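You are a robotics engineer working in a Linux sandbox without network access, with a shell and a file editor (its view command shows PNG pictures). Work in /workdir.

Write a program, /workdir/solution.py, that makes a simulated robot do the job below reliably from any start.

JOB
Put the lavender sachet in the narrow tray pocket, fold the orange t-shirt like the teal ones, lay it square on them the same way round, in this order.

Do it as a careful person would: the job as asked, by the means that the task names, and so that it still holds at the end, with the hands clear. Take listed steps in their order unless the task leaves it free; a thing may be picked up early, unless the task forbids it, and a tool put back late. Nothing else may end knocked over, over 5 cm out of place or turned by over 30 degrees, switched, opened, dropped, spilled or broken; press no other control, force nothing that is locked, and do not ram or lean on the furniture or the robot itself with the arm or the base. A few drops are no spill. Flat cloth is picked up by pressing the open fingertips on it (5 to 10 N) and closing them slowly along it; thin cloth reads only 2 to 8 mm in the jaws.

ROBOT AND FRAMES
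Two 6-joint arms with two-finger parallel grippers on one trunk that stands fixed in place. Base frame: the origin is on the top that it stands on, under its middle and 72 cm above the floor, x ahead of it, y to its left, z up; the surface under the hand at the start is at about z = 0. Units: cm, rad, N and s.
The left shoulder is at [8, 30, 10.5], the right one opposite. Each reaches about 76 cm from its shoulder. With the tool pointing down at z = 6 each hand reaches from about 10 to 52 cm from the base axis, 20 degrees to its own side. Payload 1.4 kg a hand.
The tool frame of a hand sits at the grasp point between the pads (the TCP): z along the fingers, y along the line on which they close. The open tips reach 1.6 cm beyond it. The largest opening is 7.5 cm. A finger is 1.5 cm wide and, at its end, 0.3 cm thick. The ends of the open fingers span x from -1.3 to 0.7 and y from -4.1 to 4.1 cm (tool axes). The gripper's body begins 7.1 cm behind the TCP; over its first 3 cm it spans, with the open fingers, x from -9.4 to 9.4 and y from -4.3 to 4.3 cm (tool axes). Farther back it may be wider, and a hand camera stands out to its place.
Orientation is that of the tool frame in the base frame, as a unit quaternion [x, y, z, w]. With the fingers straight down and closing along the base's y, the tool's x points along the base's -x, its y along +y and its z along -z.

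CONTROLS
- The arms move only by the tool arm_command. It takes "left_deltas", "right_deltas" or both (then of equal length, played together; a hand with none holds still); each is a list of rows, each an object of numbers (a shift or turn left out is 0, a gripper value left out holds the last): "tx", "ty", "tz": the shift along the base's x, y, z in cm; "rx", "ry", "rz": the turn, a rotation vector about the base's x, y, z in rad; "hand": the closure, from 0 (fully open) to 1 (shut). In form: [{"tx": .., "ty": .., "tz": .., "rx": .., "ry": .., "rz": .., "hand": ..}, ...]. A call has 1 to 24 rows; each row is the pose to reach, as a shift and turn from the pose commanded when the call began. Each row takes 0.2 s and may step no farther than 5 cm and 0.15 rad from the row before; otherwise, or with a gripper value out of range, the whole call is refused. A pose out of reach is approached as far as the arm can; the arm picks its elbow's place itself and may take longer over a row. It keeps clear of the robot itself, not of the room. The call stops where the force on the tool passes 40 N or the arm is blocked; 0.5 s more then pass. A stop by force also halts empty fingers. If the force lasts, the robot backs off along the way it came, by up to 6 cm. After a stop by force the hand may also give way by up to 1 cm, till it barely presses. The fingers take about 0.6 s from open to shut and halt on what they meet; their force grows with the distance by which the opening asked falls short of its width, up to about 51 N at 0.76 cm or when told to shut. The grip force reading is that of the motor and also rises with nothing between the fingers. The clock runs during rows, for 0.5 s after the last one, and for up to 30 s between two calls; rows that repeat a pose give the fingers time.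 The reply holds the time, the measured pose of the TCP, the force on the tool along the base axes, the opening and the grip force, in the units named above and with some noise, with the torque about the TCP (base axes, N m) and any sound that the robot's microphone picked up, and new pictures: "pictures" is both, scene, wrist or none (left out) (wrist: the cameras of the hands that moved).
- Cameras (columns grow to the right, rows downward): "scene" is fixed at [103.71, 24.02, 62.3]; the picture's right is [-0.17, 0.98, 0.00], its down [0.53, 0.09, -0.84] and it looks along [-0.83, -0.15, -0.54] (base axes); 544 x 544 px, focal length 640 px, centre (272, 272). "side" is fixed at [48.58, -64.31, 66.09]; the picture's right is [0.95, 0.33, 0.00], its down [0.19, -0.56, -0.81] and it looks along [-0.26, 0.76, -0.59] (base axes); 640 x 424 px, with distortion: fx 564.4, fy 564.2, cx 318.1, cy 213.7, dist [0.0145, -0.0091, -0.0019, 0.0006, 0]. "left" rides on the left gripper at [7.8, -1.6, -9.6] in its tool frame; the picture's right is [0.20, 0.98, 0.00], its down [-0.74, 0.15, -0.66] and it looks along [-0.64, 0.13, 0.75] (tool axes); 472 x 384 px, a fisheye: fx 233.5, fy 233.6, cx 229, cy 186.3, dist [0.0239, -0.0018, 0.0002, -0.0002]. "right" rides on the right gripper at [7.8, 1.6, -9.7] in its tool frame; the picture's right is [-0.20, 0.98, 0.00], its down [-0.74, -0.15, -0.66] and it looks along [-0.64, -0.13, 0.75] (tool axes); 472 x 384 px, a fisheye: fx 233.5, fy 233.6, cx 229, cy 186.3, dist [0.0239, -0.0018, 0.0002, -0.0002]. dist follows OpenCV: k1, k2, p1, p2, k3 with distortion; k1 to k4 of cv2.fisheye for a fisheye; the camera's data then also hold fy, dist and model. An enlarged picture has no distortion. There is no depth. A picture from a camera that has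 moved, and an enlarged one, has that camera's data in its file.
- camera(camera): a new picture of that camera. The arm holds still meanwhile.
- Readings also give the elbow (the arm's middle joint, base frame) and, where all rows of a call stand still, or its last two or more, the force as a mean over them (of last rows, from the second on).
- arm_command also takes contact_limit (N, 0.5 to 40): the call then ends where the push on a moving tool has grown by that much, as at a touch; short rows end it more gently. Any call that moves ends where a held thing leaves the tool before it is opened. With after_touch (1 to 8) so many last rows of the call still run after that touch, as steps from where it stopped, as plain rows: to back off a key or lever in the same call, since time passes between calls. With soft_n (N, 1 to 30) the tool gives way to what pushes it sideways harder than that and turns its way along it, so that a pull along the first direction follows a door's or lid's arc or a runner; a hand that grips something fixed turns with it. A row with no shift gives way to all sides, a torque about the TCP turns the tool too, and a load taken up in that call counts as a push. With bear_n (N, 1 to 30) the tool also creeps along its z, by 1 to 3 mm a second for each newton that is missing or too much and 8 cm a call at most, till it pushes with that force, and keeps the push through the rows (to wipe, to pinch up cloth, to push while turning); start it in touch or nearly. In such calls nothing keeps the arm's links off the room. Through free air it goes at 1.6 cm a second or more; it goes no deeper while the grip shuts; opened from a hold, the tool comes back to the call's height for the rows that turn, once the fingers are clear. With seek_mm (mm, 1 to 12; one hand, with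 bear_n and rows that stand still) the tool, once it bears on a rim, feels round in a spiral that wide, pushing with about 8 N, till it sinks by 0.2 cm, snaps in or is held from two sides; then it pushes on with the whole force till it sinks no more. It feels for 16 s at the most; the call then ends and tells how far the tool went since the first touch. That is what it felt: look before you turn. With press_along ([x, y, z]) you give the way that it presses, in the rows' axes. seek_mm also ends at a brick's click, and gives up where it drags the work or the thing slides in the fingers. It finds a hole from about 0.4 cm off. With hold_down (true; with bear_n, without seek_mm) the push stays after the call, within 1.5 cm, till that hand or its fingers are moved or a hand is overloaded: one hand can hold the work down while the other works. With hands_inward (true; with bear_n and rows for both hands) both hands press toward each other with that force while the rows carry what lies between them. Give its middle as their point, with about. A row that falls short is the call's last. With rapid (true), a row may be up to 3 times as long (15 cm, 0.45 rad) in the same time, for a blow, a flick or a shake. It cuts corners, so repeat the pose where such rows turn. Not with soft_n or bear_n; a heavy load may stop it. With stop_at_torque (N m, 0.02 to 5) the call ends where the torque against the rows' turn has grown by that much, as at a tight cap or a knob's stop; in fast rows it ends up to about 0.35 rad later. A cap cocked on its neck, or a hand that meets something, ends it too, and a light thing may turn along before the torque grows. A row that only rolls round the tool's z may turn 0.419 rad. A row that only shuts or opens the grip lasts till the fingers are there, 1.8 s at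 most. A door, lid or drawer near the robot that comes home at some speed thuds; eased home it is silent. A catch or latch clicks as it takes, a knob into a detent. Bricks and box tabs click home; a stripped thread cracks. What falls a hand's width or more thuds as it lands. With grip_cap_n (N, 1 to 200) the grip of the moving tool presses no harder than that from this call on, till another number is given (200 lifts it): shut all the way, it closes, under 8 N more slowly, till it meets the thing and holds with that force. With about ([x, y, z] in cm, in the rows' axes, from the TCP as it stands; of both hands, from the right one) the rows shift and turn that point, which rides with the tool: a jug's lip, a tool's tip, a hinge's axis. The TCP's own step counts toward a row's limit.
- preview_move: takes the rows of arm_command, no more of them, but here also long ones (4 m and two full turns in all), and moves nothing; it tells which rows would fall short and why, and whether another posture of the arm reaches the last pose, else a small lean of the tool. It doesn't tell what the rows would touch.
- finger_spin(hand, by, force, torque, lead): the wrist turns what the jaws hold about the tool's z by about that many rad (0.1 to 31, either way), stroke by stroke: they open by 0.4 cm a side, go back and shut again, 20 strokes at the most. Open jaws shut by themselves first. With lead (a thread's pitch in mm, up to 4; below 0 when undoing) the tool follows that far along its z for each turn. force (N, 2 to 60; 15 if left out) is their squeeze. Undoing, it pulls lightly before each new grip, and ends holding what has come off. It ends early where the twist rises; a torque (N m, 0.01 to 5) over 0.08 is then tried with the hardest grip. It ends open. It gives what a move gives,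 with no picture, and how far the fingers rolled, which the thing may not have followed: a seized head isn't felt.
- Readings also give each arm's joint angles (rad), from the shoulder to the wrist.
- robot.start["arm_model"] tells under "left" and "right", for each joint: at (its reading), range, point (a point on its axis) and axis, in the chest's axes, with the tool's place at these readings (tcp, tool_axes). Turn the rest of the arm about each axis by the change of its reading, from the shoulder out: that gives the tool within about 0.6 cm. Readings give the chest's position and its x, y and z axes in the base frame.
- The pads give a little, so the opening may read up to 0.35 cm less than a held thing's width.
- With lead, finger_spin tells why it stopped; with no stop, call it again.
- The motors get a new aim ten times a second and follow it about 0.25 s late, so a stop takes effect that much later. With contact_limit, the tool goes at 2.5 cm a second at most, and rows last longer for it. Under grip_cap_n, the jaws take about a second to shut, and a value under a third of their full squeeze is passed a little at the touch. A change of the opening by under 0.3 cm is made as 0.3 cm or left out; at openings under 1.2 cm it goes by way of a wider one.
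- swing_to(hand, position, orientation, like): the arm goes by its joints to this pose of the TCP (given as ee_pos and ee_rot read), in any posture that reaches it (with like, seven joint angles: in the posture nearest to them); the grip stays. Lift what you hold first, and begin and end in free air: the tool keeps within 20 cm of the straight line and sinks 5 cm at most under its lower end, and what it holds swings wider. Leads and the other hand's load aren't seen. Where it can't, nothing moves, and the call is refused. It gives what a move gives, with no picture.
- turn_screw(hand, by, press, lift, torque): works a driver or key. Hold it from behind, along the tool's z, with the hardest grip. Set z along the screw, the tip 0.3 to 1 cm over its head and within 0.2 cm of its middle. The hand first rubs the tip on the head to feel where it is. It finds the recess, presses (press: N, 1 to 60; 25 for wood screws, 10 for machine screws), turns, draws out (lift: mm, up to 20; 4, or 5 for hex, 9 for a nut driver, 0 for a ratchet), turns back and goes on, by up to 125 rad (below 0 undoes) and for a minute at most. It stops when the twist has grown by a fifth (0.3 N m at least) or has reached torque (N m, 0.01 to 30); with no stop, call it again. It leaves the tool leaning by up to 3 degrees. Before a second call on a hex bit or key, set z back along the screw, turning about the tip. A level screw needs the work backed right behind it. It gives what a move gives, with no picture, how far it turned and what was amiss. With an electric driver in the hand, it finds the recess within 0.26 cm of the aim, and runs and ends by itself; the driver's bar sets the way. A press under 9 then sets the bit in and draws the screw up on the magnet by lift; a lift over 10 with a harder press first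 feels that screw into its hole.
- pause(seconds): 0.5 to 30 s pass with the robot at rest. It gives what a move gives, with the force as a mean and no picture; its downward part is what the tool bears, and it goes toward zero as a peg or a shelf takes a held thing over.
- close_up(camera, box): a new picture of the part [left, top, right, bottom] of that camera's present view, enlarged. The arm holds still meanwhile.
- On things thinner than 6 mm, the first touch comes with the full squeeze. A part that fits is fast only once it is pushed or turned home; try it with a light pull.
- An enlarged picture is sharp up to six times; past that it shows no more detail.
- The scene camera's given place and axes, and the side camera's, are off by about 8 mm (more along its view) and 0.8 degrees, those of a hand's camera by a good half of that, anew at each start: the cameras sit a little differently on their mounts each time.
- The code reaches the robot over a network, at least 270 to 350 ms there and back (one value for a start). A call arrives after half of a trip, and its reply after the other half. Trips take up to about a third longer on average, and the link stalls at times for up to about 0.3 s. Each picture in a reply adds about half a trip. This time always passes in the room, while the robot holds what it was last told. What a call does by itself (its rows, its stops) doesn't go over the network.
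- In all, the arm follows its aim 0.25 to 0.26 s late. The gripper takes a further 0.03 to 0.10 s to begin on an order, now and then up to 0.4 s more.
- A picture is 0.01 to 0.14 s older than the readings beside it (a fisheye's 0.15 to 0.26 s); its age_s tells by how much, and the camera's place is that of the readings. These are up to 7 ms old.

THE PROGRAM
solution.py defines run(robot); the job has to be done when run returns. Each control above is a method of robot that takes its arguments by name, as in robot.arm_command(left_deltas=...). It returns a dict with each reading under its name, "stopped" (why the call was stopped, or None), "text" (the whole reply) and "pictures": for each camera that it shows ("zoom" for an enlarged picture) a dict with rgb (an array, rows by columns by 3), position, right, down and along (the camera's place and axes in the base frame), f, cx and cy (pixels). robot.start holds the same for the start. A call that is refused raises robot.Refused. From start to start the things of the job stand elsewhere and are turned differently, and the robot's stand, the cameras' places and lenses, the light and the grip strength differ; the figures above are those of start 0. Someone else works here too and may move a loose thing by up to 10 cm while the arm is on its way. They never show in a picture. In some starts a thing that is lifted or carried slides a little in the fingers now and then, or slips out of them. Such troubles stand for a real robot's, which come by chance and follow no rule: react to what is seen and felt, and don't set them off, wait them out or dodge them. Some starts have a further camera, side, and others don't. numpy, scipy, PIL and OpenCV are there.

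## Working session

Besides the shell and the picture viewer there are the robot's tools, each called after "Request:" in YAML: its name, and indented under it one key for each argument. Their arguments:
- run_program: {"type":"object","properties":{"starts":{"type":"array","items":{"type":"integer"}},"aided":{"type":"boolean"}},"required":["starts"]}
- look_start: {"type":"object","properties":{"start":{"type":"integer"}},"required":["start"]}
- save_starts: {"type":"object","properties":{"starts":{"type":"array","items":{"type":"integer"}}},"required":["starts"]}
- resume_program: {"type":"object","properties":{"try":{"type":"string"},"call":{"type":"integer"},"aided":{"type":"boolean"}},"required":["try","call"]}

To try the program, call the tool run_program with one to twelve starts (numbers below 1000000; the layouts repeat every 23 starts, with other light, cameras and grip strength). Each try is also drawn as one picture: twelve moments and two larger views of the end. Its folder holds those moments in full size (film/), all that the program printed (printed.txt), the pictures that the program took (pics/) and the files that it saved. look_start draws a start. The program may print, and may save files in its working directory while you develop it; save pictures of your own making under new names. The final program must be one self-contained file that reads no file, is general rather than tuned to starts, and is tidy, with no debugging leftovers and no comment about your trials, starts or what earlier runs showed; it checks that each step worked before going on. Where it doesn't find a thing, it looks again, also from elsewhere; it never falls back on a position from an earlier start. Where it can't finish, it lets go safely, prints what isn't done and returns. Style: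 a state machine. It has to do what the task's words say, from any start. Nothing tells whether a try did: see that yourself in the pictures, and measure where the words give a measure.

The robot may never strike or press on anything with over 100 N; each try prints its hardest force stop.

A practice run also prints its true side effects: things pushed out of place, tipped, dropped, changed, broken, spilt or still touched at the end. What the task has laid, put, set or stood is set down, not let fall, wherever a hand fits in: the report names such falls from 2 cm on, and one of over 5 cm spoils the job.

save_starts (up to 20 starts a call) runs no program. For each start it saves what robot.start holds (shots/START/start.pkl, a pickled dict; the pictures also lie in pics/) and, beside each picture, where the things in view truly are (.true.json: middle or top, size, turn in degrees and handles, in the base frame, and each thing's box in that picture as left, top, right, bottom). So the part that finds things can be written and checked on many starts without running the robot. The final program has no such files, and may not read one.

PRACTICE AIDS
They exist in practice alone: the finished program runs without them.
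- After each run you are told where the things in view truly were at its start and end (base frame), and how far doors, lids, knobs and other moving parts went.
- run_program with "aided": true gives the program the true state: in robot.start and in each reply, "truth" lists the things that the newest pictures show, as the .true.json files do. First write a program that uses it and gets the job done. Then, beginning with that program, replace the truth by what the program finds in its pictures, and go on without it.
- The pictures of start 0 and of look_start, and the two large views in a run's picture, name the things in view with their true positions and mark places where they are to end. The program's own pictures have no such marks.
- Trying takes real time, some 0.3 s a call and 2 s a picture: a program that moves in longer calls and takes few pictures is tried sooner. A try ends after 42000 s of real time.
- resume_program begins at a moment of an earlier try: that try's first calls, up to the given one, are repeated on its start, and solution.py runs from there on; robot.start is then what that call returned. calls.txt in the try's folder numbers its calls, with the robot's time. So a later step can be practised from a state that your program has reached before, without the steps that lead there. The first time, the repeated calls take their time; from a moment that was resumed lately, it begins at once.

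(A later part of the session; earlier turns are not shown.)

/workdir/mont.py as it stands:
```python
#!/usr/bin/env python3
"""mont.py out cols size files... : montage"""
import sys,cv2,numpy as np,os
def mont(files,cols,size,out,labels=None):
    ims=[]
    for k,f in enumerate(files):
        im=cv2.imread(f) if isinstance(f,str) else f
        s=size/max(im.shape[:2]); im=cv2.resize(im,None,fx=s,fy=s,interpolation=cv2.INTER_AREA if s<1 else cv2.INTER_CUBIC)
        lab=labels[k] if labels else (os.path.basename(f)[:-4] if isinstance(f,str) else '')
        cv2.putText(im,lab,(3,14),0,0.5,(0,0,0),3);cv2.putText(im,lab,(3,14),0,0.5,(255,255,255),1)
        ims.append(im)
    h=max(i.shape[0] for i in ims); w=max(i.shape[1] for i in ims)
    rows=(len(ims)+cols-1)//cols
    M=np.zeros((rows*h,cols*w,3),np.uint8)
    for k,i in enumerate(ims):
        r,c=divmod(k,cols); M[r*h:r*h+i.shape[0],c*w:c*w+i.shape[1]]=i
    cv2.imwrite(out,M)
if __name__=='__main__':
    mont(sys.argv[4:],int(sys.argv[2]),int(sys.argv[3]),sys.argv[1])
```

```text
truly, at the start (base frame, cm): lavender sachet middle [48.6, 10.5, 1.1], turned 80.0 degrees; narrow tray pocket top [46.8, 30.7, 0.6], turned 91.0 degrees; orange t-shirt middle [31.5, -18.8, 3.2], its own corners (two of the hem, then the upper outer ends) [[38.9, -21.7, 0.1], [32.0, -19.4, 0.1], [31.2, -7.8, 0.1], [33.3, -28.1, 0.1]], the middle of its top edge [24.9, -13.2, 0.5], 21% lying open; folded teal t-shirt middle [30.5, 30.1, 3.7], turned 92.0 degrees; laundry tray middle [33.6, 30.4, 1.2], turned 91.0 degrees; folded teal t-shirt middle [30.0, 30.4, 1.6], turned 91.0 degrees
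truly, at the end (base frame, cm): lavender sachet middle [49.8, 10.4, 1.1], turned 80.0 degrees; narrow tray pocket top [46.8, 30.7, 0.6], turned 91.0 degrees; orange t-shirt middle [43.7, -6.0, 1.3], its own corners (two of the hem, then the upper outer ends) [[40.7, -26.8, 1.4], [30.6, -5.2, 0.4], [48.2, 17.0, 0.3], [34.4, -21.2, 0.1]], the middle of its top edge [39.1, 2.8, 0.2], 52% lying open; folded teal t-shirt middle [30.5, 30.1, 3.7], turned 92.0 degrees; folded teal t-shirt middle [30.0, 30.4, 1.6], turned 91.0 degrees; laundry tray middle [33.6, 30.4, 1.2], turned 91.0 degrees
cmd[38.  -5.4  0.7] at[38.33, -5.42, 2.16] F[1.4, 1.2, 6.9] w0.19  
[26.2 real 164.5] l cmd[30.  13.4 46. ] at[30.09, 13.15, 45.17] F[-0.3, 1.2, -7.4] w0.26 r cmd[ 30.  -24.6  46. ] at[30.44, -24.37, 45.36] F[-0.3, 2.8, -4.5] w0.19  
span 38 37.52211347992008 {'name': 'orange t-shirt', 'centre': [32.4, -7.7, 37.7], 'corners': [[29.1, 14.3, 41.3], [29.4, -25.0, 38.3], [35.4, -22.8, 23.8], [34.8, 12.7, 41.3]], 'top_z': 46.9, 'own_corners': [[28.9, -23.3, 34.5], [35.9, -16.3, 40.8], [30.5, 14.2, 41.7], [34.9, -21.5, 23.0]], 'lies_open': 0.2, 'neck': [35.2, 3.2, 28.0]}
[27.6 real 33.7] l cmd[30.  14.9 46. ] at[30.03, 14.32, 45.75] F[-0.7, -2.3, -0.8] w0.26 r cmd[ 30.  -26.1  46. ] at[29.98, -25.72, 45.8] F[-1.1, 3.5, -0.4] w0.19  
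span 41 40.040062437513754 {'name': 'orange t-shirt', 'centre': [32.0, -7.5, 38.9], 'corners': [[28.8, 15.0, 41.9], [29.0, -25.8, 38.7], [35.9, -22.4, 25.0], [34.6, 13.2, 41.8]], 'top_z': 47.6, 'own_corners': [[28.2, -23.8, 35.1], [34.7, -15.7, 44.4], [30.2, 15.2, 42.2], [35.1, -21.1, 24.3]], 'lies_open': 0.18, 'neck': [32.9, 2.8, 29.7]}
[29.2 real 47.0] l cmd[30.  16.4 46. ] at[30.05, 15.42, 45.79] F[0.9, -2.0, -1.4] w0.26 r cmd[ 30.  -27.6  46. ] at[29.87, -26.64, 45.71] F[-1.8, 2.8, -9.3] w0.19  
span 44 42.06046124331021 {'name': 'orange t-shirt', 'centre': [31.8, -6.4, 38.0], 'corners': [[29.0, 16.4, 42.0], [27.0, -24.5, 34.1], [33.2, -25.7, 46.3], [34.2, 14.3, 42.7]], 'top_z': 47.8, 'own_corners': [[26.6, -23.2, 35.9], [27.8, -5.5, 25.8], [30.4, 16.4, 42.3], [35.6, -20.7, 25.1]], 'lies_open': 0.2, 'neck': [32.9, 2.3, 30.7]}
[33.5 real 104.8] l cmd[50.  15.4  3.5] at[49.65, 14.49, 4.09] F[-8.8, 1.5, -1.5] w0.26 r cmd[ 50.  -26.6   3.5] at[49.79, -25.63, 3.59] F[-11.2, 0.5, -2.5] w0.19  
{'name': 'orange t-shirt', 'centre': [43.8, -6.6, 1.5], 'corners': [[37.5, 7.3, 1.4], [33.1, -22.9, 1.0], [52.6, -25.1, 2.1], [50.6, 17.1, 2.3]], 'top_z': 5.1, 'own_corners': [[40.5, -25.7, 1.3], [30.7, -5.5, 0.5], [48.2, 17.1, 1.6], [34.1, -21.3, 0.1]], 'lies_open': 0.51, 'neck': [39.0, 2.4, 0.2]}
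[37.6 real 54.2] l cmd[25. 45. 30.] at[25.3, 45.2, 29.78] F[2.3, -1.0, -3.1] w7.46 r cmd[ 25. -45.  30.] at[25.03, -45.09, 29.8] F[-0.1, 2.7, -6.4] w7.49  
{'name': 'orange t-shirt', 'centre': [43.7, -6.0, 1.3], 'corners': [[37.4, 7.7, 1.0], [33.4, -22.8, 1.0], [50.7, -25.4, 1.3], [50.8, 16.9, 0.5]], 'top_z': 4.7, 'own_corners': [[40.7, -26.8, 1.4], [30.6, -5.2, 0.4], [48.2, 17.0, 0.3], [34.4, -21.2, 0.1]], 'lies_open': 0.52, 'neck': [39.1, 2.8, 0.2]}

start 5: the program ran to its end; ended at 37 s after 9 calls; force stops 0; side effects: none; picture: runs/006_start5/film.png
truly, at the start (base frame, cm): lavender sachet middle [53.4, 8.0, 1.1], turned 92.0 degrees; narrow tray pocket top [49.7, 25.5, 0.6], turned 87.0 degrees; orange t-shirt middle [36.6, -24.0, 3.2], its own corners (two of the hem, then the upper outer ends) [[44.5, -24.0, 0.1], [37.2, -24.4, 0.1], [32.1, -13.9, 0.1], [41.7, -32.0, 0.1]], the middle of its top edge [28.3, -21.3, 0.5], 21% lying open; folded teal t-shirt middle [33.4, 26.1, 3.7], turned 88.0 degrees; laundry tray middle [36.5, 26.2, 1.2], turned 87.0 degrees; folded teal t-shirt middle [33.2, 26.7, 1.6], turned 87.0 degrees
truly, at the end (base frame, cm): lavender sachet middle [54.1, 8.2, 1.1], turned 100.0 degrees; narrow tray pocket top [49.7, 25.5, 0.6], turned 87.0 degrees; orange t-shirt middle [45.4, -13.2, 1.0], its own corners (two of the hem, then the upper outer ends) [[28.0, -26.1, 1.8], [29.3, -1.3, 0.2], [49.4, 8.4, 1.1], [49.4, -28.2, 1.3]], the middle of its top edge [45.9, -13.7, 0.2], 59% lying open; folded teal t-shirt middle [33.4, 26.1, 3.7], turned 88.0 degrees; folded teal t-shirt middle [33.2, 26.7, 1.6], turned 87.0 degrees; laundry tray middle [36.5, 26.2, 1.2], turned 87.0 degrees
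variant 4.5 False 1
[6.3 real 163.3] l cmd[ 32.6 -15.1   0.7] at[32.71, -15.72, 2.2] F[-3.2, 4.1, 1.9] w0.48  
[12.3 real 242.3] l cmd[35.  -0.  32.4] at[35.05, -0.34, 32.17] F[0.3, 1.2, -1.4] w0.45  
[13.9 real 74.6] l cmd[35.   7.2 24. ] at[34.96, 6.88, 24.61] F[3.0, -3.7, 5.6] w0.45  
{'name': 'orange t-shirt', 'centre': [34.9, -2.0, 7.4], 'corners': [[26.5, -9.7, 0.7], [41.4, -16.3, 0.6], [40.1, 8.6, 7.6], [33.0, 8.8, 23.4]], 'top_z': 24.8, 'own_corners': [[26.8, -8.8, 0.2], [29.1, -2.5, 0.2], [33.6, 7.6, 23.3], [39.3, -14.5, 0.1]], 'lies_open': 0.2, 'neck': [40.5, 4.6, 4.0]}
[20.7 real 309.3] r cmd[ 38.9 -13.3   0.6] at[39.09, -13.23, 1.98] F[1.9, 1.7, 6.6] w0.64  
[22.4 real 88.6] r cmd[ 38.9 -13.3   0.7] at[39.12, -13.22, 1.97] F[-1.0, -0.9, 5.1] w0.51  
[27.5 real 223.9] l cmd[30.   9.2 46. ] at[29.92, 8.47, 45.81] F[2.1, -2.0, 2.4] w0.45 r cmd[ 30.  -28.8  46. ] at[29.88, -28.07, 45.28] F[-0.4, -1.2, 5.0] w0.48  
span 38 36.54386542225658 {'name': 'orange t-shirt', 'centre': [31.4, -12.8, 39.0], 'corners': [[28.9, 9.5, 43.3], [29.2, -29.6, 42.9], [33.5, -30.7, 45.5], [32.3, 6.8, 45.1]], 'top_z': 49.8, 'own_corners': [[29.9, -25.4, 20.3], [30.1, 0.5, 19.6], [29.2, 8.4, 44.0], [31.2, -27.8, 43.0]], 'lies_open': 0.14, 'neck': [33.5, -13.3, 39.5]}
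[32.0 real 94.3] l cmd[50.   8.5  3.5] at[49.98, 7.79, 3.77] F[-12.7, 5.0, -2.5] w0.45 r cmd[ 50.  -28.1   3.5] at[49.71, -27.18, 3.44] F[-12.1, 0.0, -2.2] w0.48  
{'name': 'orange t-shirt', 'centre': [45.0, -12.8, 1.4], 'corners': [[27.6, 0.3, 0.6], [27.8, -26.9, 1.4], [52.4, -30.0, 1.1], [52.2, 6.8, 2.0]], 'top_z': 5.3, 'own_corners': [[28.0, -26.0, 1.9], [28.7, -1.3, 0.2], [48.3, 8.5, 2.7], [49.1, -27.1, 1.6]], 'lies_open': 0.57, 'neck': [45.8, -13.1, 0.2]}
[36.4 real 47.0] l cmd[25. 45. 30.] at[25.16, 44.94, 29.84] F[1.0, 0.5, 0.9] w7.49 r cmd[ 25. -45.  30.] at[25.29, -45.26, 29.58] F[-0.2, 0.7, -2.5] w7.49  
{'name': 'orange t-shirt', 'centre': [45.4, -13.2, 1.0], 'corners': [[28.3, 0.4, 0.5], [27.8, -27.0, 1.4], [53.4, -30.5, 1.6], [50.9, 8.3, 2.2]], 'top_z': 5.0, 'own_corners': [[28.0, -26.1, 1.8], [29.3, -1.3, 0.2], [49.4, 8.4, 1.1], [49.4, -28.2, 1.3]], 'lies_open': 0.59, 'neck': [45.9, -13.7, 0.2]}

start 6: the program ran to its end; ended at 35 s after 10 calls; force stops 0; side effects: none; picture: runs/006_start6/film.png
truly, at the start (base frame, cm): lavender sachet middle [50.8, 12.0, 1.1], turned 87.0 degrees; narrow tray pocket top [46.4, 30.0, 0.6], turned 89.0 degrees; orange t-shirt middle [30.8, -14.8, 3.2], its own corners (two of the hem, then the upper outer ends) [[38.7, -15.8, 0.1], [31.4, -15.2, 0.1], [27.8, -4.2, 0.1], [34.8, -23.3, 0.1]], the middle of its top edge [23.0, -11.0, 0.5], 20% lying open; folded teal t-shirt middle [30.0, 30.0, 3.7], turned 90.0 degrees; laundry tray middle [33.1, 30.2, 1.2], turned 89.0 degrees; folded teal t-shirt middle [29.8, 30.5, 1.6], turned 89.0 degrees
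truly, at the end (base frame, cm): lavender sachet middle [51.2, 11.9, 1.1], turned 86.0 degrees; narrow tray pocket top [46.4, 30.0, 0.6], turned 89.0 degrees; orange t-shirt middle [42.6, -4.3, 1.0], its own corners (two of the hem, then the upper outer ends) [[28.8, -17.2, 1.1], [26.1, 11.2, 0.7], [52.5, 15.1, 2.2], [50.2, -27.0, 1.4]], the middle of its top edge [41.1, -4.2, 0.6], 61% lying open; folded teal t-shirt middle [30.0, 30.0, 3.7], turned 90.0 degrees; folded teal t-shirt middle [29.8, 30.5, 1.6], turned 89.0 degrees; laundry tray middle [33.1, 30.2, 1.2], turned 89.0 degrees
.3] r cmd[ 35.3 -10.7   0.7] at[35.42, -10.4, 1.94] F[2.6, 2.1, 6.9] w0.3  
[23.7 real 135.6] l cmd[30.  13.2 46. ] at[30.12, 12.96, 45.51] F[1.0, 1.9, -5.5] w0.3 r cmd[ 30.  -24.8  46. ] at[30.02, -24.47, 45.8] F[1.1, -0.2, 7.3] w0.3  
span 38 37.431256991984654 {'name': 'orange t-shirt', 'centre': [30.4, -5.4, 34.8], 'corners': [[27.7, 13.5, 43.3], [30.5, -24.6, 45.5], [34.4, -25.1, 45.5], [33.3, 12.7, 46.6]], 'top_z': 48.4, 'own_corners': [[32.0, -19.5, 15.9], [29.1, 10.0, 15.5], [32.2, 11.7, 46.2], [30.9, -24.5, 44.5]], 'lies_open': 0.17, 'neck': [27.9, -5.3, 34.2]}
[25.1 real 38.2] l cmd[30.  14.7 46. ] at[29.99, 14.22, 45.9] F[1.3, -3.3, 6.7] w0.3 r cmd[ 30.  -26.3  46. ] at[30.27, -25.92, 45.76] F[-0.2, 3.5, -1.1] w0.3  
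span 41 40.14122070889225 {'name': 'orange t-shirt', 'centre': [30.9, -5.2, 35.9], 'corners': [[27.5, 14.5, 43.6], [30.8, -26.0, 45.4], [33.7, -27.3, 46.1], [33.0, 14.1, 47.1]], 'top_z': 48.8, 'own_corners': [[33.3, -18.9, 16.3], [29.6, 10.3, 16.2], [32.0, 13.0, 46.7], [31.2, -25.9, 44.5]], 'lies_open': 0.16, 'neck': [28.4, -5.1, 35.8]}
[26.4 real 34.1] l cmd[30.  16.2 46. ] at[29.97, 15.54, 45.87] F[0.4, -3.6, 4.8] w0.3 r cmd[ 30.  -27.8  46. ] at[29.93, -27.18, 45.48] F[0.8, 4.3, 5.6] w0.3  
span 44 42.72179888534658 {'name': 'orange t-shirt', 'centre': [30.7, -5.0, 36.8], 'corners': [[28.1, 16.1, 44.8], [30.4, -27.2, 45.1], [33.3, -28.3, 45.6], [33.0, 15.6, 47.0]], 'top_z': 48.8, 'own_corners': [[32.5, -18.4, 17.0], [30.1, 10.3, 17.0], [32.0, 14.5, 46.7], [30.8, -27.2, 44.2]], 'lies_open': 0.16, 'neck': [27.5, -5.1, 37.7]}
[30.8 real 125.8] l cmd[50.  15.6  3.5] at[49.3, 15.16, 4.06] F[-7.2, 1.0, -0.6] w0.3 r cmd[ 50.  -27.2   3.5] at[49.72, -26.37, 3.68] F[-12.4, 0.4, -2.2] w0.3  
{'name': 'orange t-shirt', 'centre': [42.5, -4.6, 1.3], 'corners': [[26.1, 11.1, 0.7], [27.1, -18.2, 1.2], [51.8, -27.7, 1.6], [52.4, 16.2, 2.3]], 'top_z': 5.1, 'own_corners': [[28.8, -17.3, 1.1], [26.1, 11.1, 0.7], [51.4, 14.9, 2.3], [49.5, -26.2, 2.4]], 'lies_open': 0.58, 'neck': [41.2, -4.6, 0.9]}
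[34.8 real 57.3] l cmd[25. 45. 30.] at[25.44, 45.22, 29.54] F[1.4, -1.2, -1.8] w7.49 r cmd[ 25. -45.  30.] at[25.33, -45.15, 29.68] F[0.4, 2.3, -5.1] w7.45  
{'name': 'orange t-shirt', 'centre': [42.6, -4.3, 1.0], 'corners': [[26.1, 11.2, 0.7], [27.1, -18.2, 1.3], [52.8, -27.6, 0.4], [52.9, 16.5, 2.8]], 'top_z': 4.8, 'own_corners': [[28.8, -17.2, 1.1], [26.1, 11.2, 0.7], [52.5, 15.1, 2.2], [50.2, -27.0, 1.4]], 'lies_open': 0.61, 'neck': [41.1, -4.2, 0.6]}

start 8: the program ran to its end; ended at 32 s after 10 calls; force stops 0; side effects: none; picture: runs/006_start8/film.png
truly, at the start (base frame, cm): lavender sachet middle [49.2, 10.2, 1.1], turned 106.0 degrees; narrow tray pocket top [46.7, 30.5, 0.6], turned 92.0 degrees; orange t-shirt middle [35.1, -21.3, 3.2], its own corners (two of the hem, then the upper outer ends) [[43.0, -21.9, 0.1], [35.7, -21.7, 0.1], [31.5, -10.8, 0.1], [39.4, -29.7, 0.1]], the middle of its top edge [27.1, -17.9, 0.5], 20% lying open; folded teal t-shirt middle [30.3, 29.8, 3.7], turned 92.0 degrees; laundry tray middle [33.4, 30.1, 1.2], turned 92.0 degrees; folded teal t-shirt middle [29.8, 30.1, 1.6], turned 91.0 degrees
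truly, at the end (base frame, cm): lavender sachet middle [49.4, 9.8, 1.1], turned 108.0 degrees; narrow tray pocket top [46.7, 30.5, 0.6], turned 92.0 degrees; orange t-shirt middle [44.2, -5.4, 1.2], its own corners (two of the hem, then the upper outer ends) [[26.8, -19.6, 0.6], [29.8, 10.3, 0.2], [48.0, 15.1, 1.9], [50.6, -29.5, 1.7]], the middle of its top edge [44.4, -5.1, 0.6], 63% lying open; folded teal t-shirt middle [30.3, 29.8, 3.7], turned 92.0 degrees; folded teal t-shirt middle [29.8, 30.1, 1.6], turned 91.0 degrees; laundry tray middle [33.4, 30.1, 1.2], turned 92.0 degrees
 30.  -24.9  46. ] at[30.3, -24.75, 45.79] F[-1.4, 2.0, -5.5] w0.26  
span 38 37.54125597259633 {'name': 'orange t-shirt', 'centre': [32.7, -6.5, 32.7], 'corners': [[30.4, -24.7, 43.5], [33.2, -26.4, 43.5], [32.3, 11.8, 43.5], [28.7, 12.8, 42.4]], 'top_z': 46.7, 'own_corners': [[34.2, -21.7, 13.4], [31.9, 8.3, 15.1], [30.5, 12.1, 42.5], [31.0, -24.4, 43.6]], 'lies_open': 0.19, 'neck': [29.2, -5.1, 33.4]}
[20.5 real 50.2] l cmd[30.  14.6 46. ] at[29.9, 14.23, 45.5] F[-1.4, -1.2, -1.5] w0.22 r cmd[ 30.  -26.4  46. ] at[30.03, -26.03, 45.89] F[0.3, 2.2, 4.4] w0.26  
span 41 40.26209880272016 {'name': 'orange t-shirt', 'centre': [32.7, -6.2, 34.0], 'corners': [[28.4, 14.0, 43.0], [30.2, -25.9, 43.6], [33.0, -27.5, 43.4], [32.0, 13.1, 44.1]], 'top_z': 46.8, 'own_corners': [[32.8, -20.6, 13.8], [33.1, 9.4, 16.5], [30.3, 13.3, 43.2], [30.8, -25.7, 43.7]], 'lies_open': 0.19, 'neck': [29.2, -5.0, 35.2]}
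[21.7 real 49.7] l cmd[30.  16.1 46. ] at[30.04, 15.63, 45.65] F[-0.5, -0.6, -2.3] w0.22 r cmd[ 30.  -27.9  46. ] at[29.86, -27.46, 45.68] F[0.7, 1.6, 5.5] w0.26  
span 44 43.090386398824506 {'name': 'orange t-shirt', 'centre': [32.9, -5.9, 35.1], 'corners': [[28.6, 15.3, 43.2], [30.1, -27.3, 43.3], [33.1, -28.6, 43.0], [32.2, 14.3, 44.2]], 'top_z': 46.7, 'own_corners': [[33.1, -19.6, 14.3], [33.6, 10.5, 17.2], [30.5, 14.8, 43.4], [30.7, -27.1, 43.5]], 'lies_open': 0.18, 'neck': [31.3, -5.1, 36.3]}
[23.1 real 55.8] l cmd[30.  17.6 46. ] at[30.0, 17.04, 45.97] F[0.0, -3.1, 3.9] w0.22 r cmd[ 30.  -29.4  46. ] at[29.86, -28.78, 45.66] F[1.0, 1.6, 2.6] w0.26  
[27.4 real 131.8] l cmd[50.  17.   3.5] at[49.69, 16.26, 3.86] F[-5.3, 0.4, -1.7] w0.22 r cmd[ 50.  -28.8   3.5] at[49.94, -28.1, 3.78] F[-11.9, 1.7, -2.5] w0.26  
{'name': 'orange t-shirt', 'centre': [44.0, -5.3, 1.3], 'corners': [[28.9, 10.6, 0.7], [26.8, -19.6, 0.6], [52.5, -28.0, 2.3], [51.7, 15.8, 2.7]], 'top_z': 4.6, 'own_corners': [[26.8, -19.6, 0.6], [29.8, 10.3, 0.2], [48.7, 16.6, 2.0], [49.2, -27.9, 2.4]], 'lies_open': 0.62, 'neck': [44.4, -5.0, 0.6]}
[31.5 real 97.8] l cmd[25. 45. 30.] at[25.13, 45.06, 29.57] F[-0.2, -0.6, -5.8] w7.49 r cmd[ 25. -45.  30.] at[25.19, -45.11, 29.76] F[0.2, 0.9, -4.1] w7.49  
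{'name': 'orange t-shirt', 'centre': [44.2, -5.4, 1.2], 'corners': [[26.8, -19.6, 0.6], [52.0, -30.2, 0.7], [51.1, 15.6, 1.9], [28.9, 10.6, 0.7]], 'top_z': 5.8, 'own_corners': [[26.8, -19.6, 0.6], [29.8, 10.3, 0.2], [48.0, 15.1, 1.9], [50.6, -29.5, 1.7]], 'lies_open': 0.63, 'neck': [44.4, -5.1, 0.6]}

start 10: the program ran to its end; ended at 30 s after 8 calls; force stops 0; side effects: none; picture: runs/006_start10/film.png
truly, at the start (base frame, cm): lavender sachet middle [53.1, 7.5, 1.1], turned 98.0 degrees; narrow tray pocket top [49.9, 24.5, 0.6], turned 87.0 degrees; orange t-shirt middle [32.9, -22.5, 3.2], its own corners (two of the hem, then the upper outer ends) [[40.8, -21.9, 0.1], [33.6, -22.9, 0.1], [27.7, -12.8, 0.1], [38.6, -30.1, 0.1]], the middle of its top edge [24.5, -20.5, 0.5], 21% lying open; folded teal t-shirt middle [33.5, 25.1, 3.7], turned 88.0 degrees; laundry tray middle [36.6, 25.2, 1.2], turned 87.0 degrees; folded teal t-shirt middle [33.3, 25.7, 1.6], turned 87.0 degrees
truly, at the end (base frame, cm): lavender sachet middle [54.4, 7.8, 1.1], turned 103.0 degrees; narrow tray pocket top [49.9, 24.5, 0.6], turned 87.0 degrees; orange t-shirt middle [45.9, -12.8, 0.9], its own corners (two of the hem, then the upper outer ends) [[33.6, -26.9, 0.1], [29.3, 2.0, 0.2], [49.7, 8.3, 2.1], [49.7, -31.2, 1.2]], the middle of its top edge [43.7, -12.9, 0.6], 61% lying open; folded teal t-shirt middle [33.5, 25.1, 3.7], turned 88.0 degrees; folded teal t-shirt middle [33.3, 25.7, 1.6], turned 87.0 degrees; laundry tray middle [36.6, 25.2, 1.2], turned 87.0 degrees

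[6.5 real 138.0] l cmd[ 28.3 -13.9   0.7] at[28.37, -14.55, 2.21] F[0.5, -1.8, 5.2] w0.43  
[9.5 real 128.2] l cmd[33.   3.2 30. ] at[32.91, 2.71, 29.01] F[-3.3, 1.3, -8.0] w0.43  
{'name': 'orange t-shirt', 'centre': [35.2, -4.2, 10.1], 'corners': [[28.2, -1.3, 2.4], [26.8, -17.1, 0.9], [41.6, -12.8, 0.7], [37.8, 6.5, 13.0]], 'top_z': 29.5, 'own_corners': [[38.7, -16.2, 0.4], [34.5, 4.8, 2.6], [32.5, 2.7, 27.1], [28.0, -15.2, 0.1]], 'lies_open': 0.21, 'neck': [35.1, 3.9, 8.8]}
[15.5 real 259.2] r cmd[ 28.7 -14.1   0.7] at[29.05, -14.0, 1.76] F[1.2, 0.1, 6.7] w0.33  
[19.5 real 235.1] l cmd[30.   8.2 46. ] at[30.02, 7.72, 45.12] F[-0.9, 2.4, -9.9] w0.43 r cmd[ 30.  -29.8  46. ] at[30.11, -29.35, 45.14] F[-0.3, 4.5, -4.7] w0.33  
span 38 37.07011464778602 {'name': 'orange t-shirt', 'centre': [32.4, -12.4, 38.6], 'corners': [[29.0, 8.4, 43.6], [29.1, -30.4, 42.6], [33.8, -30.8, 43.8], [32.6, 7.1, 44.2]], 'top_z': 48.4, 'own_corners': [[34.5, -26.1, 19.2], [31.2, 2.0, 22.5], [30.2, 7.1, 43.5], [30.7, -29.6, 42.4]], 'lies_open': 0.15, 'neck': [31.2, -12.4, 36.1]}
[21.0 real 66.9] l cmd[30.   9.7 46. ] at[29.92, 8.58, 45.95] F[-2.1, -0.8, -10.2] w0.43 r cmd[ 30.  -31.3  46. ] at[29.83, -30.38, 45.64] F[0.3, 6.3, 5.3] w0.33  
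span 41 38.961337246044316 {'name': 'orange t-shirt', 'centre': [32.1, -12.6, 39.7], 'corners': [[28.8, 9.2, 44.4], [28.8, -31.3, 43.1], [33.5, -31.7, 43.6], [32.7, 7.4, 45.1]], 'top_z': 48.9, 'own_corners': [[34.2, -25.8, 20.2], [31.1, 3.1, 23.4], [30.0, 7.9, 44.4], [30.5, -30.6, 42.9]], 'lies_open': 0.14, 'neck': [31.5, -12.5, 37.6]}
[25.6 real 177.5] l cmd[50.   8.7  3.5] at[49.81, 8.0, 4.07] F[-2.6, -0.1, -1.2] w0.43 r cmd[ 50.  -30.3   3.5] at[49.97, -29.64, 3.77] F[-5.4, 0.6, -1.2] w0.33  
{'name': 'orange t-shirt', 'centre': [45.4, -12.3, 1.3], 'corners': [[28.3, 2.4, 1.0], [31.2, -28.3, 1.7], [54.1, -28.8, 4.7], [50.9, 8.5, 1.5]], 'top_z': 4.8, 'own_corners': [[33.6, -26.8, 0.1], [28.9, 2.0, 0.2], [48.8, 8.2, 2.4], [48.5, -29.6, 2.3]], 'lies_open': 0.56, 'neck': [43.7, -12.5, 0.6]}
[30.1 real 113.6] l cmd[25. 45. 30.] at[25.08, 45.05, 29.8] F[-0.5, -3.0, -4.0] w7.49 r cmd[ 25. -45.  30.] at[25.32, -45.18, 29.59] F[3.9, 0.8, 2.6] w7.46  
{'name': 'orange t-shirt', 'centre': [45.9, -12.8, 0.9], 'corners': [[28.6, 2.4, 1.0], [31.1, -28.5, 1.4], [51.7, -34.1, 0.9], [54.2, 6.3, 2.9]], 'top_z': 4.5, 'own_corners': [[33.6, -26.9, 0.1], [29.3, 2.0, 0.2], [49.7, 8.3, 2.1], [49.7, -31.2, 1.2]], 'lies_open': 0.61, 'neck': [43.7, -12.9, 0.6]}

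start 11: the program ran to its end; ended at 31 s after 9 calls; force stops 0; side effects: none; picture: runs/006_start11/film.png
truly, at the start (base frame, cm): lavender sachet middle [51.2, 10.9, 1.1], turned 106.0 degrees; narrow tray pocket top [45.9, 29.4, 0.6], turned 89.0 degrees; orange t-shirt middle [39.3, -13.7, 3.2], its own corners (two of the hem, then the upper outer ends) [[47.2, -13.0, 0.1], [40.0, -14.1, 0.1], [34.0, -4.1, 0.1], [45.2, -21.2, 0.1]], the middle of its top edge [30.9, -11.8, 0.5], 20% lying open; folded teal t-shirt middle [29.5, 29.5, 3.7], turned 89.0 degrees; laundry tray middle [32.7, 29.7, 1.2], turned 89.0 degrees; folded teal t-shirt middle [29.3, 30.0, 1.6], turned 88.0 degrees
truly, at the end (base frame, cm): lavender sachet middle [51.4, 10.9, 1.1], turned 106.0 degrees; narrow tray pocket top [45.9, 29.4, 0.6], turned 89.0 degrees; orange t-shirt middle [43.0, -8.1, 1.0], its own corners (two of the hem, then the upper outer ends) [[32.1, -24.0, 0.2], [28.3, 6.4, 0.2], [47.5, 12.9, 1.2], [46.5, -29.1, 1.1]], the middle of its top edge [40.0, -6.1, 0.6], 55% lying open; folded teal t-shirt middle [29.5, 29.5, 3.7], turned 89.0 degrees; folded teal t-shirt middle [29.3, 30.0, 1.6], turned 88.0 degrees; laundry tray middle [32.7, 29.7, 1.2], turned 89.0 degrees
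cmd[ 33.4 -12.1   0.7] at[33.64, -11.5, 1.94] F[2.4, 1.2, 6.8] w0.23  
[19.9 real 197.1] l cmd[30.  12.7 46. ] at[30.22, 12.64, 45.65] F[0.6, -3.8, 7.6] w0.31 r cmd[ 30.  -25.3  46. ] at[30.1, -25.09, 45.59] F[-0.9, 2.2, 0.0] w0.21  
span 38 37.7302385362192 {'name': 'orange t-shirt', 'centre': [31.8, -8.5, 35.2], 'corners': [[29.4, 12.8, 44.6], [30.0, -26.3, 40.9], [34.9, -27.5, 43.0], [32.1, 11.8, 45.9]], 'top_z': 46.5, 'own_corners': [[32.7, -24.1, 17.4], [28.3, -0.6, 18.7], [30.8, 11.6, 44.7], [32.4, -27.8, 42.9]], 'lies_open': 0.17, 'neck': [32.1, -6.4, 32.4]}
[21.4 real 51.6] l cmd[30.  14.2 46. ] at[30.18, 13.81, 45.74] F[-2.6, -1.9, -7.7] w0.31 r cmd[ 30.  -26.8  46. ] at[30.24, -26.38, 45.68] F[-0.1, 3.4, -3.0] w0.21  
span 41 40.1900895744212 {'name': 'orange t-shirt', 'centre': [32.0, -8.4, 36.1], 'corners': [[29.4, 13.9, 44.7], [30.2, -27.4, 40.9], [35.1, -28.5, 42.8], [32.1, 13.0, 45.9]], 'top_z': 46.6, 'own_corners': [[33.1, -23.5, 17.7], [28.8, 4.7, 18.6], [30.8, 12.7, 44.8], [32.6, -29.1, 42.7]], 'lies_open': 0.15, 'neck': [32.2, -6.7, 33.7]}
[22.7 real 46.7] l cmd[30.  15.7 46. ] at[30.11, 15.08, 45.85] F[3.8, -1.2, 8.4] w0.31 r cmd[ 30.  -28.3  46. ] at[29.84, -27.69, 45.64] F[0.2, 0.8, 1.1] w0.21  
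span 44 42.771367759284956 {'name': 'orange t-shirt', 'centre': [31.8, -8.1, 36.8], 'corners': [[29.2, 15.1, 44.8], [29.7, -28.2, 42.0], [34.3, -28.8, 41.3], [32.0, 14.4, 46.0]], 'top_z': 46.7, 'own_corners': [[34.1, -23.1, 18.5], [33.9, 6.2, 18.5], [30.7, 14.0, 44.9], [32.3, -29.4, 41.0]], 'lies_open': 0.16, 'neck': [30.3, -5.8, 35.4]}
[27.1 real 154.5] l cmd[50.  15.1  3.5] at[49.73, 14.28, 4.5] F[-11.5, 2.8, -1.1] w0.31 r cmd[ 50.  -27.7   3.5] at[49.86, -27.04, 3.54] F[-12.6, 0.9, -2.9] w0.21  
{'name': 'orange t-shirt', 'centre': [42.8, -7.8, 1.3], 'corners': [[27.4, 6.4, 0.9], [29.0, -24.4, 1.4], [51.5, -28.7, 0.7], [51.2, 14.6, 2.4]], 'top_z': 5.1, 'own_corners': [[32.1, -24.0, 0.2], [28.4, 6.4, 0.2], [49.6, 14.1, 2.7], [46.5, -29.2, 1.0]], 'lies_open': 0.53, 'neck': [40.2, -5.9, 1.4]}
[31.1 real 107.9] l cmd[25. 45. 30.] at[25.18, 45.06, 29.59] F[1.2, -1.9, -5.3] w7.46 r cmd[ 25. -45.  30.] at[25.35, -45.14, 29.68] F[1.4, 0.6, -1.9] w7.46  
{'name': 'orange t-shirt', 'centre': [43.0, -8.1, 1.0], 'corners': [[27.4, 6.3, 0.9], [29.0, -24.5, 1.4], [51.7, -28.3, 0.2], [48.2, 14.2, 1.3]], 'top_z': 4.8, 'own_corners': [[32.1, -24.0, 0.2], [28.3, 6.4, 0.2], [47.5, 12.9, 1.2], [46.5, -29.1, 1.1]], 'lies_open': 0.55, 'neck': [40.0, -6.1, 0.6]}

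start 12: the program ran to its end; ended at 34 s after 11 calls; force stops 0; side effects: none; picture: runs/006_start12/film.png
truly, at the start (base frame, cm): lavender sachet middle [52.0, 20.3, 1.1], turned 111.0 degrees; narrow tray pocket top [45.1, 40.8, 0.6], turned 90.0 degrees; orange t-shirt middle [38.5, -10.6, 3.2], its own corners (two of the hem, then the upper outer ends) [[46.1, -12.9, 0.1], [39.0, -11.1, 0.1], [37.3, 0.4, 0.1], [40.9, -19.7, 0.1]], the middle of its top edge [31.4, -5.5, 0.5], 20% lying open; laundry tray middle [31.9, 40.8, 1.2], turned 90.0 degrees; folded teal t-shirt middle [28.7, 40.6, 3.7], turned 90.0 degrees; folded teal t-shirt middle [28.5, 41.0, 1.6], turned 89.0 degrees
truly, at the end (base frame, cm): lavender sachet middle [52.0, 20.3, 1.1], turned 111.0 degrees; narrow tray pocket top [45.1, 40.8, 0.6], turned 90.0 degrees; orange t-shirt middle [35.1, -22.4, 1.4], its own corners (two of the hem, then the upper outer ends) [[28.5, -37.9, 0.2], [30.6, -18.7, 0.1], [20.7, -25.5, 0.1], [44.5, -23.6, 1.6]], the middle of its top edge [34.7, -14.5, 2.5], 40% lying open; folded teal t-shirt middle [28.7, 40.6, 3.7], turned 90.0 degrees; folded teal t-shirt middle [28.5, 41.0, 1.6], turned 89.0 degrees; laundry tray middle [31.9, 40.8, 1.2], turned 90.0 degrees
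46.] at[30.1, -18.85, 45.46] F[-1.0, -0.1, -8.6] w0.29  
span 38 37.70477688569447 {'name': 'orange t-shirt', 'centre': [32.9, -17.4, 26.4], 'corners': [[27.0, -22.3, 20.3], [37.4, -24.7, 15.4], [39.8, -14.6, 6.5], [28.0, -10.0, 16.3]], 'top_z': 45.8, 'own_corners': [[27.9, -23.0, 19.1], [38.3, -14.6, 5.2], [33.9, -20.0, 7.4], [31.2, -20.1, 38.6]], 'lies_open': 0.12, 'neck': [30.5, -11.4, 27.6]}
[23.1 real 39.3] l cmd[30.  20.5 46. ] at[30.31, 20.3, 45.94] F[-2.3, -1.7, -6.2] w0.0 r cmd[ 30.  -20.5  46. ] at[30.12, -20.21, 45.64] F[2.1, 0.7, 8.2] w0.29  
span 41 40.511556375928095 {'name': 'orange t-shirt', 'centre': [33.1, -19.3, 26.6], 'corners': [[27.2, -24.0, 20.5], [38.2, -27.2, 15.9], [40.3, -17.4, 7.5], [29.2, -11.8, 31.1]], 'top_z': 46.0, 'own_corners': [[28.2, -24.8, 19.3], [38.4, -16.8, 5.4], [34.9, -22.1, 7.7], [31.3, -21.6, 38.8]], 'lies_open': 0.12, 'neck': [30.6, -13.5, 27.5]}
[24.3 real 42.4] l cmd[30. 22. 46.] at[30.22, 21.69, 46.04] F[-0.1, 0.6, 1.5] w0.0 r cmd[ 30. -22.  46.] at[30.18, -21.72, 45.67] F[0.1, 2.6, 2.4] w0.29  
span 44 43.41159522523907 {'name': 'orange t-shirt', 'centre': [33.2, -21.2, 26.6], 'corners': [[26.8, -25.4, 20.6], [37.5, -29.5, 16.0], [41.2, -21.7, 10.7], [29.6, -13.2, 31.2]], 'top_z': 46.1, 'own_corners': [[27.7, -26.3, 19.4], [38.7, -19.7, 5.3], [34.5, -24.6, 7.7], [31.2, -23.1, 38.8]], 'lies_open': 0.11, 'neck': [30.9, -15.0, 27.5]}
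[25.6 real 42.3] l cmd[30.  23.5 46. ] at[30.2, 23.38, 46.13] F[0.1, -3.4, 3.1] w0.0 r cmd[ 30.  -23.5  46. ] at[30.09, -23.31, 45.67] F[0.9, 2.1, 5.5] w0.29  
[29.9 real 95.3] l cmd[50.  23.3  3.5] at[49.91, 23.09, 3.83] F[-12.5, 2.7, -2.4] w0.0 r cmd[ 50.  -23.3   3.5] at[49.94, -23.03, 3.59] F[-12.2, -0.5, -2.1] w0.29  
{'name': 'orange t-shirt', 'centre': [35.2, -22.5, 1.5], 'corners': [[21.5, -14.1, 1.1], [28.9, -38.9, 0.3], [52.2, -22.7, 1.6], [39.4, -12.2, 0.2]], 'top_z': 5.2, 'own_corners': [[28.5, -37.9, 0.2], [30.6, -18.7, 0.1], [20.7, -25.5, 0.1], [44.6, -23.5, 1.1]], 'lies_open': 0.4, 'neck': [35.0, -14.5, 2.5]}
[33.6 real 43.7] l cmd[25. 45. 30.] at[25.37, 45.17, 29.57] F[-0.5, -1.4, -3.1] w7.49 r cmd[ 25. -45.  30.] at[25.22, -45.2, 29.76] F[-0.1, 0.2, -3.2] w7.49  
{'name': 'orange t-shirt', 'centre': [35.1, -22.4, 1.4], 'corners': [[21.4, -14.2, 1.1], [29.0, -38.9, 0.3], [52.2, -22.6, 1.6], [45.9, -12.9, 0.3]], 'top_z': 5.1, 'own_corners': [[28.5, -37.9, 0.2], [30.6, -18.7, 0.1], [20.7, -25.5, 0.1], [44.5, -23.6, 1.6]], 'lies_open': 0.4, 'neck': [34.7, -14.5, 2.5]}

start 14: the program ran to its end; ended at 33 s after 11 calls; force stops 0; side effects: none; picture: runs/006_start14/film.png
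truly, at the start (base frame, cm): lavender sachet middle [48.5, 13.9, 1.1], turned 78.0 degrees; narrow tray pocket top [45.1, 35.9, 0.6], turned 91.0 degrees; orange t-shirt middle [34.5, -16.4, 3.2], its own corners (two of the hem, then the upper outer ends) [[42.2, -18.3, 0.1], [35.1, -17.0, 0.1], [32.7, -5.5, 0.1], [37.5, -25.4, 0.1]], the middle of its top edge [27.2, -11.8, 0.5], 21% lying open; laundry tray middle [31.9, 35.7, 1.2], turned 91.0 degrees; folded teal t-shirt middle [28.7, 35.4, 3.7], turned 91.0 degrees; folded teal t-shirt middle [28.4, 35.7, 1.6], turned 90.0 degrees
truly, at the end (base frame, cm): lavender sachet middle [48.5, 13.9, 1.1], turned 78.0 degrees; narrow tray pocket top [45.1, 35.9, 0.6], turned 91.0 degrees; orange t-shirt middle [32.1, 20.1, 3.0], its own corners (two of the hem, then the upper outer ends) [[35.0, 16.9, 0.1], [24.7, 15.5, 1.5], [46.8, 23.3, 3.1], [30.4, 22.6, 1.8]], the middle of its top edge [32.7, 16.9, 0.8], 25% lying open; folded teal t-shirt middle [28.7, 35.4, 3.7], turned 91.0 degrees; folded teal t-shirt middle [28.4, 35.7, 1.6], turned 90.0 degrees; laundry tray middle [31.9, 35.7, 1.2], turned 91.0 degrees
 F[-0.8, 2.2, -8.2] w0.3 r cmd[ 30.  -19.3  46. ] at[30.16, -19.07, 45.58] F[0.2, -0.8, -5.3] w0.0  
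span 38 37.680871805201114 {'name': 'orange t-shirt', 'centre': [31.7, 19.4, 21.1], 'corners': [[23.5, 16.8, 8.5], [39.0, 15.0, 28.7], [38.9, 20.0, 19.7], [27.0, 25.3, 11.8]], 'top_z': 45.8, 'own_corners': [[35.7, 16.0, 0.2], [37.5, 15.1, 14.7], [30.7, 20.3, 42.1], [28.4, 21.2, 3.0]], 'lies_open': 0.1, 'neck': [36.6, 16.0, 24.1]}
[22.2 real 44.6] l cmd[30.  20.2 46. ] at[30.14, 19.89, 45.65] F[0.3, -1.2, 2.6] w0.3 r cmd[ 30.  -20.8  46. ] at[30.02, -20.42, 45.88] F[-1.3, -1.5, -8.8] w0.0  
span 41 40.31083477180794 {'name': 'orange t-shirt', 'centre': [32.0, 18.6, 21.3], 'corners': [[24.0, 15.8, 10.0], [34.2, 9.2, 2.9], [39.5, 19.8, 20.2], [28.8, 24.3, 12.1]], 'top_z': 46.2, 'own_corners': [[33.8, 11.4, 0.2], [38.1, 13.9, 15.5], [30.7, 21.5, 42.3], [29.7, 20.4, 2.5]], 'lies_open': 0.11, 'neck': [37.4, 15.8, 24.7]}
[23.5 real 38.0] l cmd[30.  21.7 46. ] at[30.22, 21.37, 45.6] F[-0.3, -1.2, -6.7] w0.3 r cmd[ 30.  -22.3  46. ] at[30.17, -21.95, 45.93] F[0.4, 2.3, -1.3] w0.0  
span 44 43.321285761159025 {'name': 'orange t-shirt', 'centre': [32.0, 20.8, 21.3], 'corners': [[24.3, 17.6, 9.9], [34.1, 12.0, 2.7], [39.6, 22.9, 20.1], [28.2, 26.4, 11.1]], 'top_z': 46.1, 'own_corners': [[33.8, 14.0, 0.2], [38.4, 16.5, 15.3], [30.7, 23.1, 42.4], [30.1, 21.4, 3.0]], 'lies_open': 0.11, 'neck': [37.9, 18.6, 24.6]}
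[24.8 real 36.6] l cmd[30.  23.2 46. ] at[30.05, 23.0, 45.72] F[0.0, 0.8, -6.3] w0.3 r cmd[ 30.  -23.8  46. ] at[30.12, -23.5, 45.93] F[-1.0, 1.7, -6.1] w0.0  
[29.2 real 141.9] l cmd[50.  23.   3.5] at[49.65, 22.91, 3.93] F[-12.9, 1.6, -4.0] w0.3 r cmd[ 50.  -23.6   3.5] at[49.66, -23.24, 3.61] F[-13.1, -1.7, -3.0] w0.0  
{'name': 'orange t-shirt', 'centre': [32.2, 20.2, 3.1], 'corners': [[19.0, 22.5, 0.9], [22.5, 12.7, 1.6], [51.3, 21.8, 1.1], [50.0, 23.8, 1.5]], 'top_z': 8.8, 'own_corners': [[35.0, 16.9, 0.1], [24.7, 15.5, 1.5], [46.8, 23.7, 2.9], [30.4, 22.6, 1.8]], 'lies_open': 0.24, 'neck': [32.7, 16.9, 0.8]}
[33.1 real 78.0] l cmd[25. 45. 30.] at[25.22, 44.89, 29.67] F[-0.9, -1.9, -5.3] w7.49 r cmd[ 25. -45.  30.] at[25.16, -45.02, 29.27] F[2.5, 0.9, 0.2] w7.49  
{'name': 'orange t-shirt', 'centre': [32.1, 20.1, 3.0], 'corners': [[19.0, 22.6, 0.8], [22.4, 12.8, 1.5], [51.0, 21.1, 1.7], [49.7, 23.6, 1.1]], 'top_z': 8.9, 'own_corners': [[35.0, 16.9, 0.1], [24.7, 15.5, 1.5], [46.8, 23.3, 3.1], [30.4, 22.6, 1.8]], 'lies_open': 0.25, 'neck': [32.7, 16.9, 0.8]}

start 20: the program ran to its end; ended at 36 s after 11 calls; force stops 0; side effects: none; picture: runs/006_start20/film.png
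truly, at the start (base frame, cm): lavender sachet middle [50.1, 20.9, 1.1], turned 99.0 degrees; narrow tray pocket top [45.3, 39.5, 0.6], turned 87.0 degrees; orange t-shirt middle [35.1, -10.7, 3.2], its own corners (two of the hem, then the upper outer ends) [[42.9, -9.2, 0.1], [35.8, -10.9, 0.1], [29.0, -1.5, 0.1], [41.5, -17.6, 0.1]], the middle of its top edge [26.5, -9.5, 0.5], 21% lying open; laundry tray middle [32.1, 40.2, 1.2], turned 87.0 degrees; folded teal t-shirt middle [28.9, 40.2, 3.7], turned 88.0 degrees; folded teal t-shirt middle [28.7, 40.8, 1.6], turned 87.0 degrees
truly, at the end (base frame, cm): lavender sachet middle [50.7, 21.0, 1.1], turned 102.0 degrees; narrow tray pocket top [45.3, 39.5, 0.6], turned 87.0 degrees; orange t-shirt middle [43.2, -1.5, 1.0], its own corners (two of the hem, then the upper outer ends) [[28.0, -16.8, 0.2], [26.5, 9.3, 0.2], [49.7, 22.2, 2.3], [49.0, -21.9, 0.7]], the middle of its top edge [41.8, 0.5, 0.6], 61% lying open; folded teal t-shirt middle [28.9, 40.2, 3.7], turned 88.0 degrees; folded teal t-shirt middle [28.7, 40.8, 1.6], turned 87.0 degrees; laundry tray middle [32.1, 40.2, 1.2], turned 87.0 degrees
0.24 r cmd[ 30. -19.  46.] at[30.31, -18.8, 45.1] F[-0.2, -1.7, -7.6] w0.31  
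span 38 37.421610066911875 {'name': 'orange t-shirt', 'centre': [31.0, -2.5, 34.0], 'corners': [[29.8, 18.7, 42.8], [30.1, -20.2, 19.0], [33.0, -20.7, 18.7], [31.5, 19.3, 42.0]], 'top_z': 48.2, 'own_corners': [[32.1, -20.9, 19.0], [31.4, 7.8, 12.1], [31.0, 18.0, 43.2], [31.6, -18.0, 43.3]], 'lies_open': 0.18, 'neck': [27.1, -0.6, 33.1]}
[24.7 real 50.0] l cmd[30.  20.5 46. ] at[30.2, 19.93, 45.63] F[-0.4, -1.6, -4.3] w0.24 r cmd[ 30.  -20.5  46. ] at[30.27, -20.18, 45.69] F[-1.4, 1.1, -7.8] w0.31  
span 41 40.11010595847386 {'name': 'orange t-shirt', 'centre': [31.3, -2.7, 35.5], 'corners': [[30.0, 19.9, 43.2], [29.6, -20.1, 44.3], [34.5, -20.3, 19.4], [31.7, 20.5, 42.4]], 'top_z': 48.9, 'own_corners': [[33.5, -20.6, 19.6], [31.9, 7.9, 13.5], [31.2, 19.2, 43.7], [31.5, -19.3, 43.9]], 'lies_open': 0.16, 'neck': [28.8, -0.5, 34.7]}
[26.1 real 47.2] l cmd[30. 22. 46.] at[30.19, 21.28, 45.91] F[-1.1, -3.4, -6.7] w0.24 r cmd[ 30. -22.  46.] at[30.07, -21.53, 45.84] F[-1.2, 3.5, 3.3] w0.31  
span 44 42.8102254140293 {'name': 'orange t-shirt', 'centre': [31.1, -2.6, 36.8], 'corners': [[30.0, 21.2, 43.5], [29.3, -21.5, 44.5], [32.5, -22.6, 47.0], [32.4, 21.1, 45.1]], 'top_z': 49.0, 'own_corners': [[33.1, -19.6, 19.8], [31.5, 8.7, 15.0], [31.3, 20.6, 44.0], [31.4, -20.8, 44.1]], 'lies_open': 0.16, 'neck': [28.2, -0.5, 36.8]}
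[27.3 real 34.0] l cmd[30.  23.5 46. ] at[30.29, 22.18, 46.04] F[0.0, -5.0, 0.3] w0.24 r cmd[ 30.  -23.5  46. ] at[30.17, -22.43, 45.76] F[-0.5, 5.3, -4.9] w0.31  
[31.8 real 139.2] l cmd[50.  22.3  3.5] at[49.87, 21.47, 4.26] F[-14.0, 0.7, -2.2] w0.24 r cmd[ 50.  -22.3   3.5] at[49.99, -21.24, 3.85] F[-14.0, -0.8, -3.0] w0.31  
{'name': 'orange t-shirt', 'centre': [43.1, -1.7, 1.3], 'corners': [[24.5, 9.2, 0.9], [27.6, -17.5, 1.0], [52.9, -22.7, 1.7], [51.0, 22.1, 2.4]], 'top_z': 4.4, 'own_corners': [[28.0, -16.8, 0.2], [26.4, 9.4, 0.3], [49.5, 21.4, 2.5], [48.9, -21.6, 0.6]], 'lies_open': 0.6, 'neck': [42.1, 0.1, 1.0]}
[35.6 real 59.7] l cmd[25. 45. 30.] at[25.05, 45.18, 29.4] F[-0.7, -2.4, -6.2] w7.5 r cmd[ 25. -45.  30.] at[25.26, -45.39, 29.45] F[1.2, 0.0, -1.6] w7.5  
{'name': 'orange t-shirt', 'centre': [43.2, -1.5, 1.0], 'corners': [[24.5, 9.1, 0.7], [27.5, -17.5, 1.0], [53.9, -22.5, 0.2], [50.5, 23.7, 3.1]], 'top_z': 4.4, 'own_corners': [[28.0, -16.8, 0.2], [26.5, 9.3, 0.2], [49.7, 22.2, 2.3], [49.0, -21.9, 0.7]], 'lies_open': 0.61, 'neck': [41.8, 0.5, 0.6]}
```

```bash
cd /workdir; python3 mont.py /tmp/m.png 4 400 $(for s in 0 1 3 4 5 6 8 10 11 12 14 20; do ls runs/006_start$s/pics/*scene.png | tail -1; done)
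```

```text
(no output)
```

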